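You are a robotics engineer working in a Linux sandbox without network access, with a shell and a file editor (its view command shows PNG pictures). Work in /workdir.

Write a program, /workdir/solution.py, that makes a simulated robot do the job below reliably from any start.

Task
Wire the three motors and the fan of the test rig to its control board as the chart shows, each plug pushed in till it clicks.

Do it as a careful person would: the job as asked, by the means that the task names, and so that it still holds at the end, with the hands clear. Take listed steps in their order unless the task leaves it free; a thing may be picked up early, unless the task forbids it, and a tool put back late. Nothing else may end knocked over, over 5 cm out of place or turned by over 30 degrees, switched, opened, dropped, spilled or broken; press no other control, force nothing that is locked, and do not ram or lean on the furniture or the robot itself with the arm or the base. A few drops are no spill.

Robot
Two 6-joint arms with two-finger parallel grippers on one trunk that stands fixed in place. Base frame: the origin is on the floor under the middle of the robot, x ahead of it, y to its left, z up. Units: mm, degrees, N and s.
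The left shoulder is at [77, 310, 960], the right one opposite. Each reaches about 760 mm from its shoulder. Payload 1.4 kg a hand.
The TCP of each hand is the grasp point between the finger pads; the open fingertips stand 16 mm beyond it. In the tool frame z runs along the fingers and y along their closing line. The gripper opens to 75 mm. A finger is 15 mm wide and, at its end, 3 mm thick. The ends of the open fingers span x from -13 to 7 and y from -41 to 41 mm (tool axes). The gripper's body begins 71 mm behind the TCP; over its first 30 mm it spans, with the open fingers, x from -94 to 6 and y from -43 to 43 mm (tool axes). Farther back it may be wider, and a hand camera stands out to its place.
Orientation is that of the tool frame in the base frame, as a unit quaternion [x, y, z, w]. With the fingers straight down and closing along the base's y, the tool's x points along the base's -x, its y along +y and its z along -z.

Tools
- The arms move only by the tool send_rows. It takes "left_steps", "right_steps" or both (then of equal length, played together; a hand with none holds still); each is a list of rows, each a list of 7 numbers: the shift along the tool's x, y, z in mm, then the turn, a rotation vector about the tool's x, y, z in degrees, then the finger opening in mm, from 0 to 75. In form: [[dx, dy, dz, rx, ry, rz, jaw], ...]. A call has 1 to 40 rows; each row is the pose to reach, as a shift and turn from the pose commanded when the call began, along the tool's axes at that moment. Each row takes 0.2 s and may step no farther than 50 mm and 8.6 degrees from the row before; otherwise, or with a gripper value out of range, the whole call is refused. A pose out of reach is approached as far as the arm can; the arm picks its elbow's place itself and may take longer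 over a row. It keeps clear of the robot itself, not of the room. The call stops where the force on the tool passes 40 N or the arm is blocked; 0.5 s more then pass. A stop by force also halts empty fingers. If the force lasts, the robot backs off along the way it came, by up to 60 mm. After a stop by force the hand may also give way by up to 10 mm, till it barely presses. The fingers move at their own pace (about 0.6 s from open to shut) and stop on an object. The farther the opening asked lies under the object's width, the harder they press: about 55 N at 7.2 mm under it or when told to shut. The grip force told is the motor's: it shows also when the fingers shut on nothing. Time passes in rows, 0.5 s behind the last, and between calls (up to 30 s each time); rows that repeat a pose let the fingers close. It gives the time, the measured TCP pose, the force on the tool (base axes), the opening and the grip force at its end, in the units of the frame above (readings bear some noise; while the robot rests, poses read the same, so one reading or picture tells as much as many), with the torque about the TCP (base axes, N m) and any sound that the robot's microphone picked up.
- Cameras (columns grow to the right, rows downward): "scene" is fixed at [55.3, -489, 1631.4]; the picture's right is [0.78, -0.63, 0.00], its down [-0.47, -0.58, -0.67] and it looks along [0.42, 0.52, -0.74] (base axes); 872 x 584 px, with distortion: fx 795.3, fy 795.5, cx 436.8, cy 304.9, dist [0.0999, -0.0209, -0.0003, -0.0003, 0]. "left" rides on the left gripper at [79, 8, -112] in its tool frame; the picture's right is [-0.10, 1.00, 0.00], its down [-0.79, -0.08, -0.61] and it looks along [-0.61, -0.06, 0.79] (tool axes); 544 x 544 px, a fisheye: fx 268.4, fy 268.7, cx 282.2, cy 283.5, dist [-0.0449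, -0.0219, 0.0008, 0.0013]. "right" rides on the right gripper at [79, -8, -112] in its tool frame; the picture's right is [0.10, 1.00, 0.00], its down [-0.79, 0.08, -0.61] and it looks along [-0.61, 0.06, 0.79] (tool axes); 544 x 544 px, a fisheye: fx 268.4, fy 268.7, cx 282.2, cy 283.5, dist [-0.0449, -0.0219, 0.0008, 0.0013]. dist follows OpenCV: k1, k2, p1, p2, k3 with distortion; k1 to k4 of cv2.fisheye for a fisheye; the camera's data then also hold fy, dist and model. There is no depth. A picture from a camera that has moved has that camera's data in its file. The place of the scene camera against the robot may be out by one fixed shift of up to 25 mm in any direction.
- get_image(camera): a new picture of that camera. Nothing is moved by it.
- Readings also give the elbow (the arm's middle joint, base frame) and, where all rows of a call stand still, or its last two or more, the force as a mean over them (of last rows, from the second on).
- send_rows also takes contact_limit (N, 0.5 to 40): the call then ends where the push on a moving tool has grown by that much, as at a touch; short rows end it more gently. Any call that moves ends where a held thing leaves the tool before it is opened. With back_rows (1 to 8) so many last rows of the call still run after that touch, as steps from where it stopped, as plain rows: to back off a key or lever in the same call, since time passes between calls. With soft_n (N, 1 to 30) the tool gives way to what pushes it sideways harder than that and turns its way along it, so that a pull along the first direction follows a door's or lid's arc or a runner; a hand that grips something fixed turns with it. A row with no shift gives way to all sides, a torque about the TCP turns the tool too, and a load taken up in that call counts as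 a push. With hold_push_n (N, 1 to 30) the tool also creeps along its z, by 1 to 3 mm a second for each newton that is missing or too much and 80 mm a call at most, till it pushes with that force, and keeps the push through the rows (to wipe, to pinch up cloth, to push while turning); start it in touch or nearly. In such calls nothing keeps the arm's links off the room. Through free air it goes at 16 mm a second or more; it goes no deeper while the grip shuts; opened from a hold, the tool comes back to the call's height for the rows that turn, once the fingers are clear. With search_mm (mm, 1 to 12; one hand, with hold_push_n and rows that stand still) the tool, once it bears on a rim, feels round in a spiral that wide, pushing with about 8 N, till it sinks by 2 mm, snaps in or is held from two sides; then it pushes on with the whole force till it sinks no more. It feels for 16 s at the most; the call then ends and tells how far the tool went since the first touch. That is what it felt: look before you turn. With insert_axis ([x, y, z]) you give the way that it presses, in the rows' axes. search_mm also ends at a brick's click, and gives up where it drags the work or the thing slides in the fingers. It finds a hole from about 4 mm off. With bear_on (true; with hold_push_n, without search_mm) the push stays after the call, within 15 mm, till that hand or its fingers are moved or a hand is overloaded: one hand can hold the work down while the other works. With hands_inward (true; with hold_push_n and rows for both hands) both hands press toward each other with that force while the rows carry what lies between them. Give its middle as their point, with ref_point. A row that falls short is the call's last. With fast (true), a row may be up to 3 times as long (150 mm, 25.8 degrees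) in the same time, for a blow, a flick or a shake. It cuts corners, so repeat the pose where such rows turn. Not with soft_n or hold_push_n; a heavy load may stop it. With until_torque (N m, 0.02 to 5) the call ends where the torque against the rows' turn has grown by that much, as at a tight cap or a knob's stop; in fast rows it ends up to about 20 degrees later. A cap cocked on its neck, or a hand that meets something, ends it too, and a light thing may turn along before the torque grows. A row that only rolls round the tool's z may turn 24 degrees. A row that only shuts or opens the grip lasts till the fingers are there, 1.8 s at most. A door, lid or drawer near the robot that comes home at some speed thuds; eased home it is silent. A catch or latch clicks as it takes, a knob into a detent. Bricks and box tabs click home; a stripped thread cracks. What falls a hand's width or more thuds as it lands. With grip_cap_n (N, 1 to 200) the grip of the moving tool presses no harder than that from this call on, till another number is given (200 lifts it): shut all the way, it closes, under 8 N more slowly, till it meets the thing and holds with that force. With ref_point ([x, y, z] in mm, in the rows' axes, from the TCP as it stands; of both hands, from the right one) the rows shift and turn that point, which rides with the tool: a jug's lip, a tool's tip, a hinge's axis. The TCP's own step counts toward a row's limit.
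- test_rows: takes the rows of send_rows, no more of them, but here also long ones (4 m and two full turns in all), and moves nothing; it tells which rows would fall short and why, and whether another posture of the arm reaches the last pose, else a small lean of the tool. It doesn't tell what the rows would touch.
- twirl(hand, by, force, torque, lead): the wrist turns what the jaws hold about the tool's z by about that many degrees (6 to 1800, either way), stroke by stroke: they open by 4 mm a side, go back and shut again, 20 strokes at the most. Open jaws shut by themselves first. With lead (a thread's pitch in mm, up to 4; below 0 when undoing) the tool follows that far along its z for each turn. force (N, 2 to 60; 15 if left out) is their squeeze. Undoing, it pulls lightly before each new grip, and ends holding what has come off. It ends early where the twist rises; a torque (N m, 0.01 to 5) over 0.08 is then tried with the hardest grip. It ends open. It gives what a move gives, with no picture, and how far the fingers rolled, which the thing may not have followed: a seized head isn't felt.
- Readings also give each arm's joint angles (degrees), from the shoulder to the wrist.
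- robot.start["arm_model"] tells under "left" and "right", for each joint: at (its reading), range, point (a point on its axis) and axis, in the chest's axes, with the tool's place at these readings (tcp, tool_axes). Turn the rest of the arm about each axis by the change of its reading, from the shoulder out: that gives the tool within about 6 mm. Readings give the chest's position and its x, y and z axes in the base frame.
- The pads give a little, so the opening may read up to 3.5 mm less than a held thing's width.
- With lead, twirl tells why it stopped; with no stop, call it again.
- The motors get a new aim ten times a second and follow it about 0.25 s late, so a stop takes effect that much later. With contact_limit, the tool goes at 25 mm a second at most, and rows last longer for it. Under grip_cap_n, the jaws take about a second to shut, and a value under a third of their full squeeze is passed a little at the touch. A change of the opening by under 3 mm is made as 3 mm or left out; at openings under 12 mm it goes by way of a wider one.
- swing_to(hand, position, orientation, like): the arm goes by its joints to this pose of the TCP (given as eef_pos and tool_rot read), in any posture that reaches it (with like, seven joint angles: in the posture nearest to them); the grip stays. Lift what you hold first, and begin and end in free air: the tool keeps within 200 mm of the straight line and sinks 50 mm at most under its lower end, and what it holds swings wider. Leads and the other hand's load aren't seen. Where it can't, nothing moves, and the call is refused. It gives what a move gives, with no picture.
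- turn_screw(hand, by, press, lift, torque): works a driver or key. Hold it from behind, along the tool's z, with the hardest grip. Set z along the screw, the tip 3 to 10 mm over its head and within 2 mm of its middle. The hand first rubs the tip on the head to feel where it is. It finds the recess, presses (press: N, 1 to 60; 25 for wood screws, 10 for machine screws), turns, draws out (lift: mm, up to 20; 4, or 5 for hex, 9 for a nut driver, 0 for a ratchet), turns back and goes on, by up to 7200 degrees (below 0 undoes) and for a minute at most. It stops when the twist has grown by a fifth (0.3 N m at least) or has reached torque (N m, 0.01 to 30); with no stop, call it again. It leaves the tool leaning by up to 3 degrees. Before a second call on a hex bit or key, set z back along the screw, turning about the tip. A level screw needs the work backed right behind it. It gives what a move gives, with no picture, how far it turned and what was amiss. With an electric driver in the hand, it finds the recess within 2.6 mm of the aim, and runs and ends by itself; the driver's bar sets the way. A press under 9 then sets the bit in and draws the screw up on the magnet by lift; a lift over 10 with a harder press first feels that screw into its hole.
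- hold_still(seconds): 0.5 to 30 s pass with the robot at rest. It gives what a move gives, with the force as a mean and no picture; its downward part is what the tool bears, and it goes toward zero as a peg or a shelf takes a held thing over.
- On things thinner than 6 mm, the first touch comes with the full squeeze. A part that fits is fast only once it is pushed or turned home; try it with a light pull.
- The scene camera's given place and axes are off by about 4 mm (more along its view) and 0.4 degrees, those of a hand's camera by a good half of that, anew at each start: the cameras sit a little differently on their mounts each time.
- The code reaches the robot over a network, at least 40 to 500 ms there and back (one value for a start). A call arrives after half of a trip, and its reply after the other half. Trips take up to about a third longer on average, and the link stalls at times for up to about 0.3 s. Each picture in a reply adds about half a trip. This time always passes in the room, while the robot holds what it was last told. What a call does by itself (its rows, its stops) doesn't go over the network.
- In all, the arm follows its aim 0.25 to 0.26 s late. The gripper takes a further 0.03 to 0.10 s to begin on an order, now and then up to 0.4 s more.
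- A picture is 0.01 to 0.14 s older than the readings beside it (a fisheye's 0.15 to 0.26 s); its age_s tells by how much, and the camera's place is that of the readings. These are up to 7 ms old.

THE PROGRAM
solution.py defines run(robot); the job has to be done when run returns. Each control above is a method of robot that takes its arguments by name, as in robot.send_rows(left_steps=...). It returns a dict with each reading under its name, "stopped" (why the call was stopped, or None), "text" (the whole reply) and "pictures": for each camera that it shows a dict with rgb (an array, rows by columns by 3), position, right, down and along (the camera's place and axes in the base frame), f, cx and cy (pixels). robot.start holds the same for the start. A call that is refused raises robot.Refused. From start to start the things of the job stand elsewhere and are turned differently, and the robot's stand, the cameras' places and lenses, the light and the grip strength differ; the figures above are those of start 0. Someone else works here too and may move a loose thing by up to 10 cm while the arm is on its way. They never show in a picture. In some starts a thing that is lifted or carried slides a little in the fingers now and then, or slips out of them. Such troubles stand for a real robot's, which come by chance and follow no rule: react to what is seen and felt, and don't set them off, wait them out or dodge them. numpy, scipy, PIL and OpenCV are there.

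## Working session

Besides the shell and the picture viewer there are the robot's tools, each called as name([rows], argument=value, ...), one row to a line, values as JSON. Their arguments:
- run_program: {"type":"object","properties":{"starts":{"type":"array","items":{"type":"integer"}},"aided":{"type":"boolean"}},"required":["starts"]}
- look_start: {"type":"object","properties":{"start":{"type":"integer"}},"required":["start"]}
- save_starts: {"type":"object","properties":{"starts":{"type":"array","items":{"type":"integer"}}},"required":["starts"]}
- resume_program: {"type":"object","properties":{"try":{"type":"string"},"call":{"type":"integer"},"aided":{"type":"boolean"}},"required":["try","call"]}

Start 0 reads:
time_s: 0.0
left_eef_pos: [268.0, 452.3, 1014.3]
left_tool_rot: [-0.001, 1.0, 0.005, 0.001]
left_contact_force: [-0.6, 0.3, 0.2]
left_ft_torque: [-0.01, 0.03, 0.0]
left_finger_gap: 75.0
left_grip_force: 0.0
left_joint angles: [-30.9, 4.9, 0.0, 91.7, 83.1, 90.5, -30.8]
left_elbow: [96.9, 322.0, 1222.9]
right_eef_pos: [254.7, -472.2, 978.8]
right_tool_rot: [0.001, 1.0, -0.007, 0.0]
right_contact_force: [-0.5, -0.3, -0.3]
right_ft_torque: [-0.01, 0.0, -0.01]
right_finger_gap: 75.0
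right_grip_force: 0.1
right_joint angles: [-35.4, 4.5, 0.0, 100.2, 74.9, 90.7, -35.4]
right_elbow: [92.9, -324.0, 1223.0]
chest position: [-0.0, -0.1, 960.0]
chest axes: [[1.0, -0.0004, 0.0], [0.0004, 1.0, 0.0], [0.0, 0.0, 1.0]]
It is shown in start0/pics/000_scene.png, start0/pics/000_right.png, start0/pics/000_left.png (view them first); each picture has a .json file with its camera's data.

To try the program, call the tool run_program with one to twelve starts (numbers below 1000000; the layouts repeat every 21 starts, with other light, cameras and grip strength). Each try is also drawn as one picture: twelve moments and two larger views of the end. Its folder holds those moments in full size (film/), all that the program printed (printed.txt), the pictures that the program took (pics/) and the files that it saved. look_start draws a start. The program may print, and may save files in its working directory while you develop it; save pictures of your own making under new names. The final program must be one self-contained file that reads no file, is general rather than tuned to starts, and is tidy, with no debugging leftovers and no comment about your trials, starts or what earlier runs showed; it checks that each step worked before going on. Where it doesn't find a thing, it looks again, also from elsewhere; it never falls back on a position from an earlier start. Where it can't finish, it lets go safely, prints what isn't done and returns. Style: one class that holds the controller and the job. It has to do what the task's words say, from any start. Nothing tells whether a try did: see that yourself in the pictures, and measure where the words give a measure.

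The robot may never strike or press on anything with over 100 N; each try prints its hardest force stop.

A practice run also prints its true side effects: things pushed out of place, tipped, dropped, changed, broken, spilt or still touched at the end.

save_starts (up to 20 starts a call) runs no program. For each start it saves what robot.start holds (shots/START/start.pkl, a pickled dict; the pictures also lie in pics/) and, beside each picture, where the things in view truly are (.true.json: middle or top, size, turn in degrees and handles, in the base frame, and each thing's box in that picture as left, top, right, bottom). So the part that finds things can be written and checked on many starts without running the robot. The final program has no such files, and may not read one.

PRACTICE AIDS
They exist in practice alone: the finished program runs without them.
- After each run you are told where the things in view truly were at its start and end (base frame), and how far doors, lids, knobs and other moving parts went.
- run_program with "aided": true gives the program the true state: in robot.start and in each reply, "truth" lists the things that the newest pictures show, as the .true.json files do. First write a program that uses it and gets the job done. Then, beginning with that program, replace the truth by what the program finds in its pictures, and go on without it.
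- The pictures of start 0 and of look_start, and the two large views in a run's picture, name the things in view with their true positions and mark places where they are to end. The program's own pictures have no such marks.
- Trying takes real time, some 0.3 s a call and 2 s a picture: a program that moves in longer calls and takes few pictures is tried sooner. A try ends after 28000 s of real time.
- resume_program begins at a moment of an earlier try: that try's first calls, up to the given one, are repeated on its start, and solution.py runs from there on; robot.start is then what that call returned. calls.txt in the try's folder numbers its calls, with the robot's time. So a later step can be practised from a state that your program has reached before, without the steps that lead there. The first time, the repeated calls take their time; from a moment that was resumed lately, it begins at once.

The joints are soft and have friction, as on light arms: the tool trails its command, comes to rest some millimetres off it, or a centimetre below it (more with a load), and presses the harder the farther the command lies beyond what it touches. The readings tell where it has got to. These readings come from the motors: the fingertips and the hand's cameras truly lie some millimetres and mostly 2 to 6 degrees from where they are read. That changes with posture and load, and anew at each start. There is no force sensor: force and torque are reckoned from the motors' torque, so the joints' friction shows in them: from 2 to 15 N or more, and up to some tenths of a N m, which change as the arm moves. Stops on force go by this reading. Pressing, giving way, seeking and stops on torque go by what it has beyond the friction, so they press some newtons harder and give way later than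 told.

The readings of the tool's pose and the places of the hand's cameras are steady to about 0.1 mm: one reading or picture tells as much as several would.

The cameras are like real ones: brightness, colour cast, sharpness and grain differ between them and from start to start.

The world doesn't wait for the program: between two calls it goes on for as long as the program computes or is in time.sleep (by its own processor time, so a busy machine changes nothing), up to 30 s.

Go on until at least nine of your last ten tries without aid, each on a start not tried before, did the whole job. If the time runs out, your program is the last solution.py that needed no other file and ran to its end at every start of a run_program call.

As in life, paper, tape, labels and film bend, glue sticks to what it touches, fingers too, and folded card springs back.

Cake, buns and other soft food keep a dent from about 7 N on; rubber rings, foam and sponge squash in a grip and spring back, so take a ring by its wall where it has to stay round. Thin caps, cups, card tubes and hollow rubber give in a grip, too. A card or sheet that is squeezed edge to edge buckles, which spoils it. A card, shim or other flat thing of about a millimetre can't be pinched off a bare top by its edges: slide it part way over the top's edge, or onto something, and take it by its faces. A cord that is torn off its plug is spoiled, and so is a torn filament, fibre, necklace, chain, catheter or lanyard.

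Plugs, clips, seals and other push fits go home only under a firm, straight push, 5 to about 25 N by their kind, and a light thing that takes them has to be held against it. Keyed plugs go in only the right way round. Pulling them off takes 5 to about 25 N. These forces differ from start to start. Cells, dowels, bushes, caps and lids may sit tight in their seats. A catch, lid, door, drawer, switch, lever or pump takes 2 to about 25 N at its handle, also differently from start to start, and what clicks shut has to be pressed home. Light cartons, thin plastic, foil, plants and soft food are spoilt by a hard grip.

```bash
cd /workdir; ls -laR . | head -50; for f in start0/pics/*.json; do echo $f; cat $f; echo; done; nproc; free -g; python3 -V
```

```text
.:
total 16
drwxr-xr-x  4 agent agent 4096 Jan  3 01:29 .
drwxr-xr-x 22 root  root  4096 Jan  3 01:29 ..
drwxr-xr-x  2 agent agent 4096 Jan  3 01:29 pics
drwxr-xr-x  3 agent agent 4096 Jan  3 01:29 start0

./pics:
total 8
drwxr-xr-x 2 agent agent 4096 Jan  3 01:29 .
drwxr-xr-x 4 agent agent 4096 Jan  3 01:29 ..

./start0:
total 12
drwxr-xr-x 3 agent agent 4096 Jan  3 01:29 .
drwxr-xr-x 4 agent agent 4096 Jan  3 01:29 ..
drwxr-xr-x 2 agent agent 4096 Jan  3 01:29 pics

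./start0/pics:
total 1364
drwxr-xr-x 2 agent agent   4096 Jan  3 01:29 .
drwxr-xr-x 3 agent agent   4096 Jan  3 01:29 ..
-rw-r--r-- 1 agent agent    273 Jan  1  1970 000_left.json
-rw-r--r-- 1 agent agent 332689 Jan  1  1970 000_left.png
-rw-r--r-- 1 agent agent    273 Jan  1  1970 000_right.json
-rw-r--r-- 1 agent agent 352689 Jan  1  1970 000_right.png
-rw-r--r-- 1 agent agent    274 Jan  1  1970 000_scene.json
-rw-r--r-- 1 agent agent 682187 Jan  1  1970 000_scene.png
start0/pics/000_left.json
{"position": [187.3, 458.9, 1125.8], "right": [0.0953, 0.9954, 0.0109], "down": [0.7863, -0.082, 0.6124], "along": [0.6104, -0.0498, -0.7904], "f": 268.4, "cx": 282.2, "cy": 283.5, "fy": 268.7, "dist": [-0.0449, -0.0219, 0.0008, 0.0013], "model": "fisheye", "age_s": 0.259}
start0/pics/000_right.json
{"position": [176.5, -477.9, 1091.6], "right": [-0.0959, 0.9953, -0.0134], "down": [0.7873, 0.084, 0.6108], "along": [0.6091, 0.048, -0.7916], "f": 268.4, "cx": 282.2, "cy": 283.5, "fy": 268.7, "dist": [-0.0449, -0.0219, 0.0008, 0.0013], "model": "fisheye", "age_s": 0.235}
start0/pics/000_scene.json
{"position": [55.3, -489.0, 1631.4], "right": [0.7767, -0.6299, 0.0], "down": [-0.468, -0.5771, -0.6693], "along": [0.4216, 0.5198, -0.743], "f": 795.3, "cx": 436.8, "cy": 304.9, "fy": 795.5, "dist": [0.0999, -0.0209, -0.0003, -0.0003, 0], "model": "radial", "age_s": 0.068}
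2
               total        used        free      shared  buff/cache   available
Mem:               3           0           3           0           0           3
Swap:              0           0           0
Python 3.13.15
```

View /workdir/start0/pics/000_scene.png

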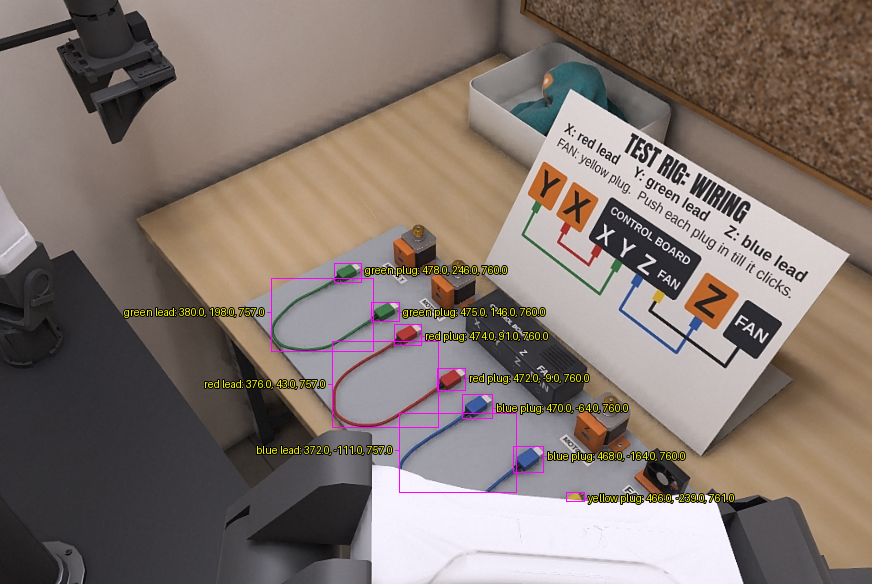

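View /workdir/start0/pics/000_right.png

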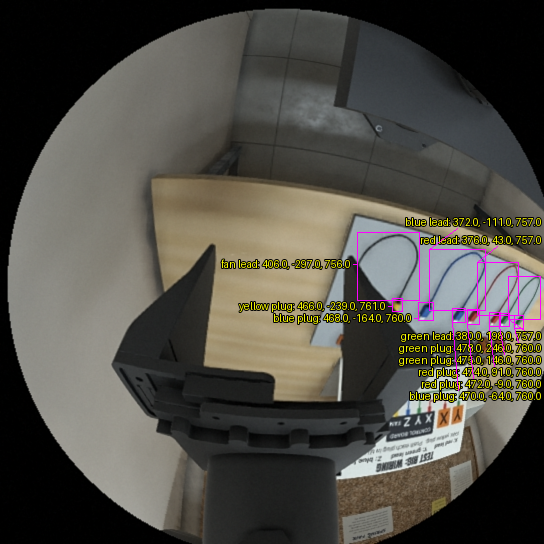

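View /workdir/start0/pics/000_left.png

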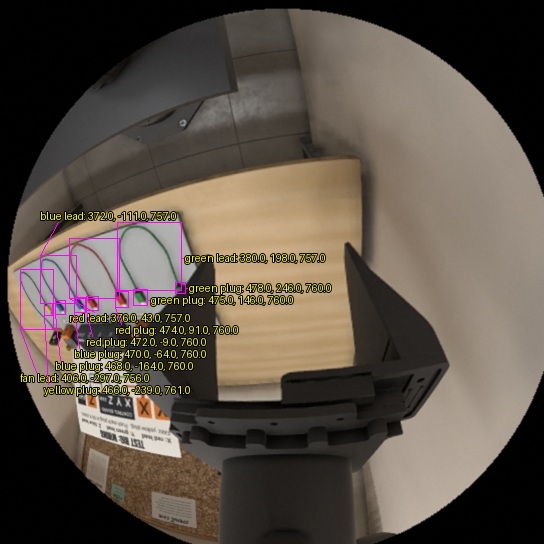

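save_starts(starts=[0,1,2,3,4,5,6,7,8,9,10,11,12,13,14,15,16,17,18,19])

```text
shots/0: start.pkl, pics/000_scene.true.json, pics/000_right.true.json, pics/000_left.true.json
shots/1: start.pkl, pics/000_scene.true.json, pics/000_right.true.json, pics/000_left.true.json
shots/2: start.pkl, pics/000_scene.true.json, pics/000_right.true.json, pics/000_left.true.json
shots/3: start.pkl, pics/000_scene.true.json, pics/000_right.true.json, pics/000_left.true.json
shots/4: start.pkl, pics/000_scene.true.json, pics/000_right.true.json, pics/000_left.true.json
shots/5: start.pkl, pics/000_scene.true.json, pics/000_right.true.json, pics/000_left.true.json
shots/6: start.pkl, pics/000_scene.true.json, pics/000_right.true.json, pics/000_left.true.json
shots/7: start.pkl, pics/000_scene.true.json, pics/000_right.true.json, pics/000_left.true.json
shots/8: start.pkl, pics/000_scene.true.json, pics/000_right.true.json, pics/000_left.true.json
shots/9: start.pkl, pics/000_scene.true.json, pics/000_right.true.json, pics/000_left.true.json
shots/10: start.pkl, pics/000_scene.true.json, pics/000_right.true.json, pics/000_left.true.json
shots/11: start.pkl, pics/000_scene.true.json, pics/000_right.true.json, pics/000_left.true.json
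shots/12: start.pkl, pics/000_scene.true.json, pics/000_right.true.json, pics/000_left.true.json
shots/13: start.pkl, pics/000_scene.true.json, pics/000_right.true.json, pics/000_left.true.json
shots/14: start.pkl, pics/000_scene.true.json, pics/000_right.true.json, pics/000_left.true.json
shots/15: start.pkl, pics/000_scene.true.json, pics/000_right.true.json, pics/000_left.true.json
shots/16: start.pkl, pics/000_scene.true.json, pics/000_right.true.json, pics/000_left.true.json
shots/17: start.pkl, pics/000_scene.true.json, pics/000_right.true.json, pics/000_left.true.json
shots/18: start.pkl, pics/000_scene.true.json, pics/000_right.true.json, pics/000_left.true.json
shots/19: start.pkl, pics/000_scene.true.json, pics/000_right.true.json, pics/000_left.true.json
```

```bash
cd /workdir; ls -R shots | head -30; ls pics | head; python3 -c "import cv2, scipy, numpy; print(cv2.__version__, scipy.__version__, numpy.__version__)"; pip list 2>/dev/null
```

```text
shots:
0
1
10
11
12
13
14
15
16
17
18
19
2
3
4
5
6
7
8
9

shots/0:
pics
start.pkl

shots/0/pics:
000_left.json
000_left.png
000_left.true.json
4.12.0 1.16.1 2.3.5
```

save_starts(starts=[20,21,22,23,42,63])

```text
shots/20: start.pkl, pics/000_scene.true.json, pics/000_right.true.json, pics/000_left.true.json
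shots/21: start.pkl, pics/000_scene.true.json, pics/000_right.true.json, pics/000_left.true.json
shots/22: start.pkl, pics/000_scene.true.json, pics/000_right.true.json, pics/000_left.true.json
shots/23: start.pkl, pics/000_scene.true.json, pics/000_right.true.json, pics/000_left.true.json
shots/42: start.pkl, pics/000_scene.true.json, pics/000_right.true.json, pics/000_left.true.json
shots/63: start.pkl, pics/000_scene.true.json, pics/000_right.true.json, pics/000_left.true.json
```

```bash
cd /workdir; cat shots/0/pics/000_scene.true.json; echo; python3 -c "
import pickle
s=pickle.load(open('shots/0/start.pkl','rb'))
for k,v in s.items():
    if k=='pictures':
        for c,p in v.items(): print(c,{a:(b.shape if a=='rgb' else b) for a,b in p.items()})
    else: print(k, repr(v))
"
```

```text
{"time_s": 0.0, "things": [{"name": "green lead", "centre": [380.0, 198.0, 757.0], "corners": [[342.0, 165.0, 756.0], [452.0, 146.0, 760.0], [454.0, 246.0, 760.0], [334.0, 230.0, 756.0]], "top_z": 760.0, "box": [271, 278, 373, 351]}, {"name": "green plug", "centre": [478.0, 246.0, 760.0], "size": [17.0, 12.0, 35.0], "yaw": -91.0, "tilt": 90, "foot_top_z": [754.0, 766.0], "box": [334, 263, 361, 282]}, {"name": "green plug", "centre": [475.0, 146.0, 760.0], "size": [17.0, 12.0, 35.0], "yaw": -91.0, "tilt": 90, "foot_top_z": [754.0, 766.0], "box": [371, 302, 399, 321]}, {"name": "red lead", "centre": [376.0, 43.0, 757.0], "corners": [[448.0, -9.0, 760.0], [450.0, 91.0, 760.0], [339.0, 80.0, 756.0], [329.0, 14.0, 756.0]], "top_z": 760.0, "box": [332, 341, 438, 427]}, {"name": "red plug", "centre": [474.0, 91.0, 760.0], "size": [17.0, 12.0, 35.0], "yaw": -91.0, "tilt": 90, "foot_top_z": [754.0, 766.0], "box": [394, 324, 421, 345]}, {"name": "red plug", "centre": [472.0, -9.0, 760.0],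 "size": [17.0, 12.0, 35.0], "yaw": -91.0, "tilt": 90, "foot_top_z": [754.0, 766.0], "box": [437, 368, 465, 390]}, {"name": "blue lead", "centre": [372.0, -111.0, 757.0], "corners": [[337.0, -149.0, 756.0], [444.0, -164.0, 760.0], [447.0, -64.0, 760.0], [337.0, -69.0, 756.0]], "top_z": 760.0, "box": [399, 413, 516, 492]}, {"name": "blue plug", "centre": [470.0, -64.0, 760.0], "size": [17.0, 12.0, 35.0], "yaw": -91.0, "tilt": 90, "foot_top_z": [754.0, 766.0], "box": [462, 394, 492, 418]}, {"name": "blue plug", "centre": [468.0, -164.0, 760.0], "size": [17.0, 12.0, 35.0], "yaw": -91.0, "tilt": 90, "foot_top_z": [754.0, 766.0], "box": [513, 446, 543, 472]}, {"name": "fan lead", "centre": [406.0, -297.0, 756.0], "corners": [[546.0, -312.0, 758.0], [546.0, -312.0, 758.0], [337.0, -250.0, 756.0], [335.0, -316.0, 756.0]], "top_z": 761.0}, {"name": "yellow plug", "centre": [466.0, -239.0, 761.0], "size": [14.0, 14.0, 36.0], "yaw": -91.0, "tilt": 90, "foot_top_z": [754.0, 768.0], "box": [566, 492, 584, 501]}]}
stopped None
text 'time_s: 0.0\nleft_eef_pos: [268.0, 452.3, 1014.3]\nleft_tool_rot: [-0.001, 1.0, 0.005, 0.001]\nleft_contact_force: [-0.6, 0.3, 0.2]\nleft_ft_torque: [-0.01, 0.03, 0.0]\nleft_finger_gap: 75.0\nleft_grip_force: 0.0\nleft_joint angles: [-30.9, 4.9, 0.0, 91.7, 83.1, 90.5, -30.8]\nleft_elbow: [96.9, 322.0, 1222.9]\nright_eef_pos: [254.7, -472.2, 978.8]\nright_tool_rot: [0.001, 1.0, -0.007, 0.0]\nright_contact_force: [-0.5, -0.3, -0.3]\nright_ft_torque: [-0.01, 0.0, -0.01]\nright_finger_gap: 75.0\nright_grip_force: 0.1\nright_joint angles: [-35.4, 4.5, 0.0, 100.2, 74.9, 90.7, -35.4]\nright_elbow: [92.9, -324.0, 1223.0]\nchest position: [-0.0, -0.1, 960.0]\nchest axes: [[1.0, -0.0004, 0.0], [0.0004, 1.0, 0.0], [0.0, 0.0, 1.0]]'
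time_s 0.0
left_eef_pos [268.0, 452.3, 1014.3]
left_tool_rot [-0.001, 1.0, 0.005, 0.001]
left_contact_force [-0.6, 0.3, 0.2]
left_ft_torque [-0.01, 0.03, 0.0]
left_finger_gap 75.0
left_grip_force 0.0
left_joint angles [-30.9, 4.9, 0.0, 91.7, 83.1, 90.5, -30.8]
left_elbow [96.9, 322.0, 1222.9]
right_eef_pos [254.7, -472.2, 978.8]
right_tool_rot [0.001, 1.0, -0.007, 0.0]
right_contact_force [-0.5, -0.3, -0.3]
right_ft_torque [-0.01, 0.0, -0.01]
right_finger_gap 75.0
right_grip_force 0.1
right_joint angles [-35.4, 4.5, 0.0, 100.2, 74.9, 90.7, -35.4]
right_elbow [92.9, -324.0, 1223.0]
chest position [-0.0, -0.1, 960.0]
chest axes [[1.0, -0.0004, 0.0], [0.0004, 1.0, 0.0], [0.0, 0.0, 1.0]]
scene {'position': array([  55.3, -489. , 1631.4]), 'right': array([ 0.7767, -0.6299,  0.    ]), 'down': array([-0.468 , -0.5771, -0.6693]), 'along': array([ 0.4216,  0.5198, -0.743 ]), 'f': 795.3, 'cx': 436.8, 'cy': 304.9, 'fy': 795.5, 'dist': array([ 0.0999, -0.0209, -0.0003, -0.0003,  0.    ]), 'model': 'radial', 'age_s': 0.068, 'rgb': (584, 872, 3)}
right {'position': array([ 176.5, -477.9, 1091.6]), 'right': array([-0.0959,  0.9953, -0.0134]), 'down': array([0.7873, 0.084 , 0.6108]), 'along': array([ 0.6091,  0.048 , -0.7916]), 'f': 268.4, 'cx': 282.2, 'cy': 283.5, 'fy': 268.7, 'dist': array([-0.0449, -0.0219,  0.0008,  0.0013]), 'model': 'fisheye', 'age_s': 0.235, 'rgb': (544, 544, 3)}
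left {'position': array([ 187.3,  458.9, 1125.8]), 'right': array([0.0953, 0.9954, 0.0109]), 'down': array([ 0.7863, -0.082 ,  0.6124]), 'along': array([ 0.6104, -0.0498, -0.7904]), 'f': 268.4, 'cx': 282.2, 'cy': 283.5, 'fy': 268.7, 'dist': array([-0.0449, -0.0219,  0.0008,  0.0013]), 'model': 'fisheye', 'age_s': 0.259, 'rgb': (544, 544, 3)}
arm_model {'left': {'at': [-30.93, 4.9, 0.0, 91.65, 83.07, 90.51, -30.77], 'range': [[-148.0, 173.0], [-88.0, 118.0], [0.0, 0.0], [2.0, 175.0], [-88.0, 88.0], [2.0, 178.0], [-118.0, 118.0]], 'point': [[60.0, 300.0, -40.9], [77.2, 310.3, 0.0], [77.2, 310.3, 0.0], [96.5, 321.9, 263.0], [311.2, 450.5, 294.7], [345.5, 471.1, 220.9], [311.6, 451.1, 185.4]], 'axis': [[0.0, 0.0, -1.0], [-0.514, 0.8578, 0.0], [0.0, 0.0, 0.0], [-0.514, 0.8578, 0.0], [-0.514, 0.8578, 0.0], [0.8578, 0.514, 0.0065], [-0.001, -0.011, 0.9999]], 'slides': [False, False, False, False, False, False, False], 'tcp': [267.8, 452.4, 54.3], 'tool_axes': [[-1.0, -0.0028, -0.001], [-0.0028, 0.9999, 0.011], [0.001, 0.011, -0.9999]]}, 'right': {'at': [-35.43, 4.46, 0.0, 100.22, 74.91, 90.65, -35.38], 'range': [[-148.0, 173.0], [-88.0, 118.0], [0.0, 0.0], [2.0, 175.0], [-88.0, 88.0], [2.0, 178.0], [-118.0, 118.0]], 'point': [[60.0, -300.0, -40.9], [76.3, -311.6, 0.0], [76.3, -311.6, 0.0], [93.0, -323.5, 263.2], [298.5, -469.7, 259.2], [331.2, -492.9, 185.4], [298.9, -470.5, 149.9]], 'axis': [[0.0, 0.0, 1.0], [0.5797, 0.8148, 0.0], [0.0, 0.0, 0.0], [0.5797, 0.8148, 0.0], [0.5797, 0.8148, 0.0], [-0.8148, 0.5797, -0.0072], [-0.0007, -0.0134, -0.9999]], 'slides': [False, False, False, False, False, False, False], 'tcp': [254.8, -472.2, 18.9], 'tool_axes': [[-1.0, 0.001, 0.0007], [0.001, 0.9999, -0.0134], [-0.0007, -0.0134, -0.9999]]}}
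```

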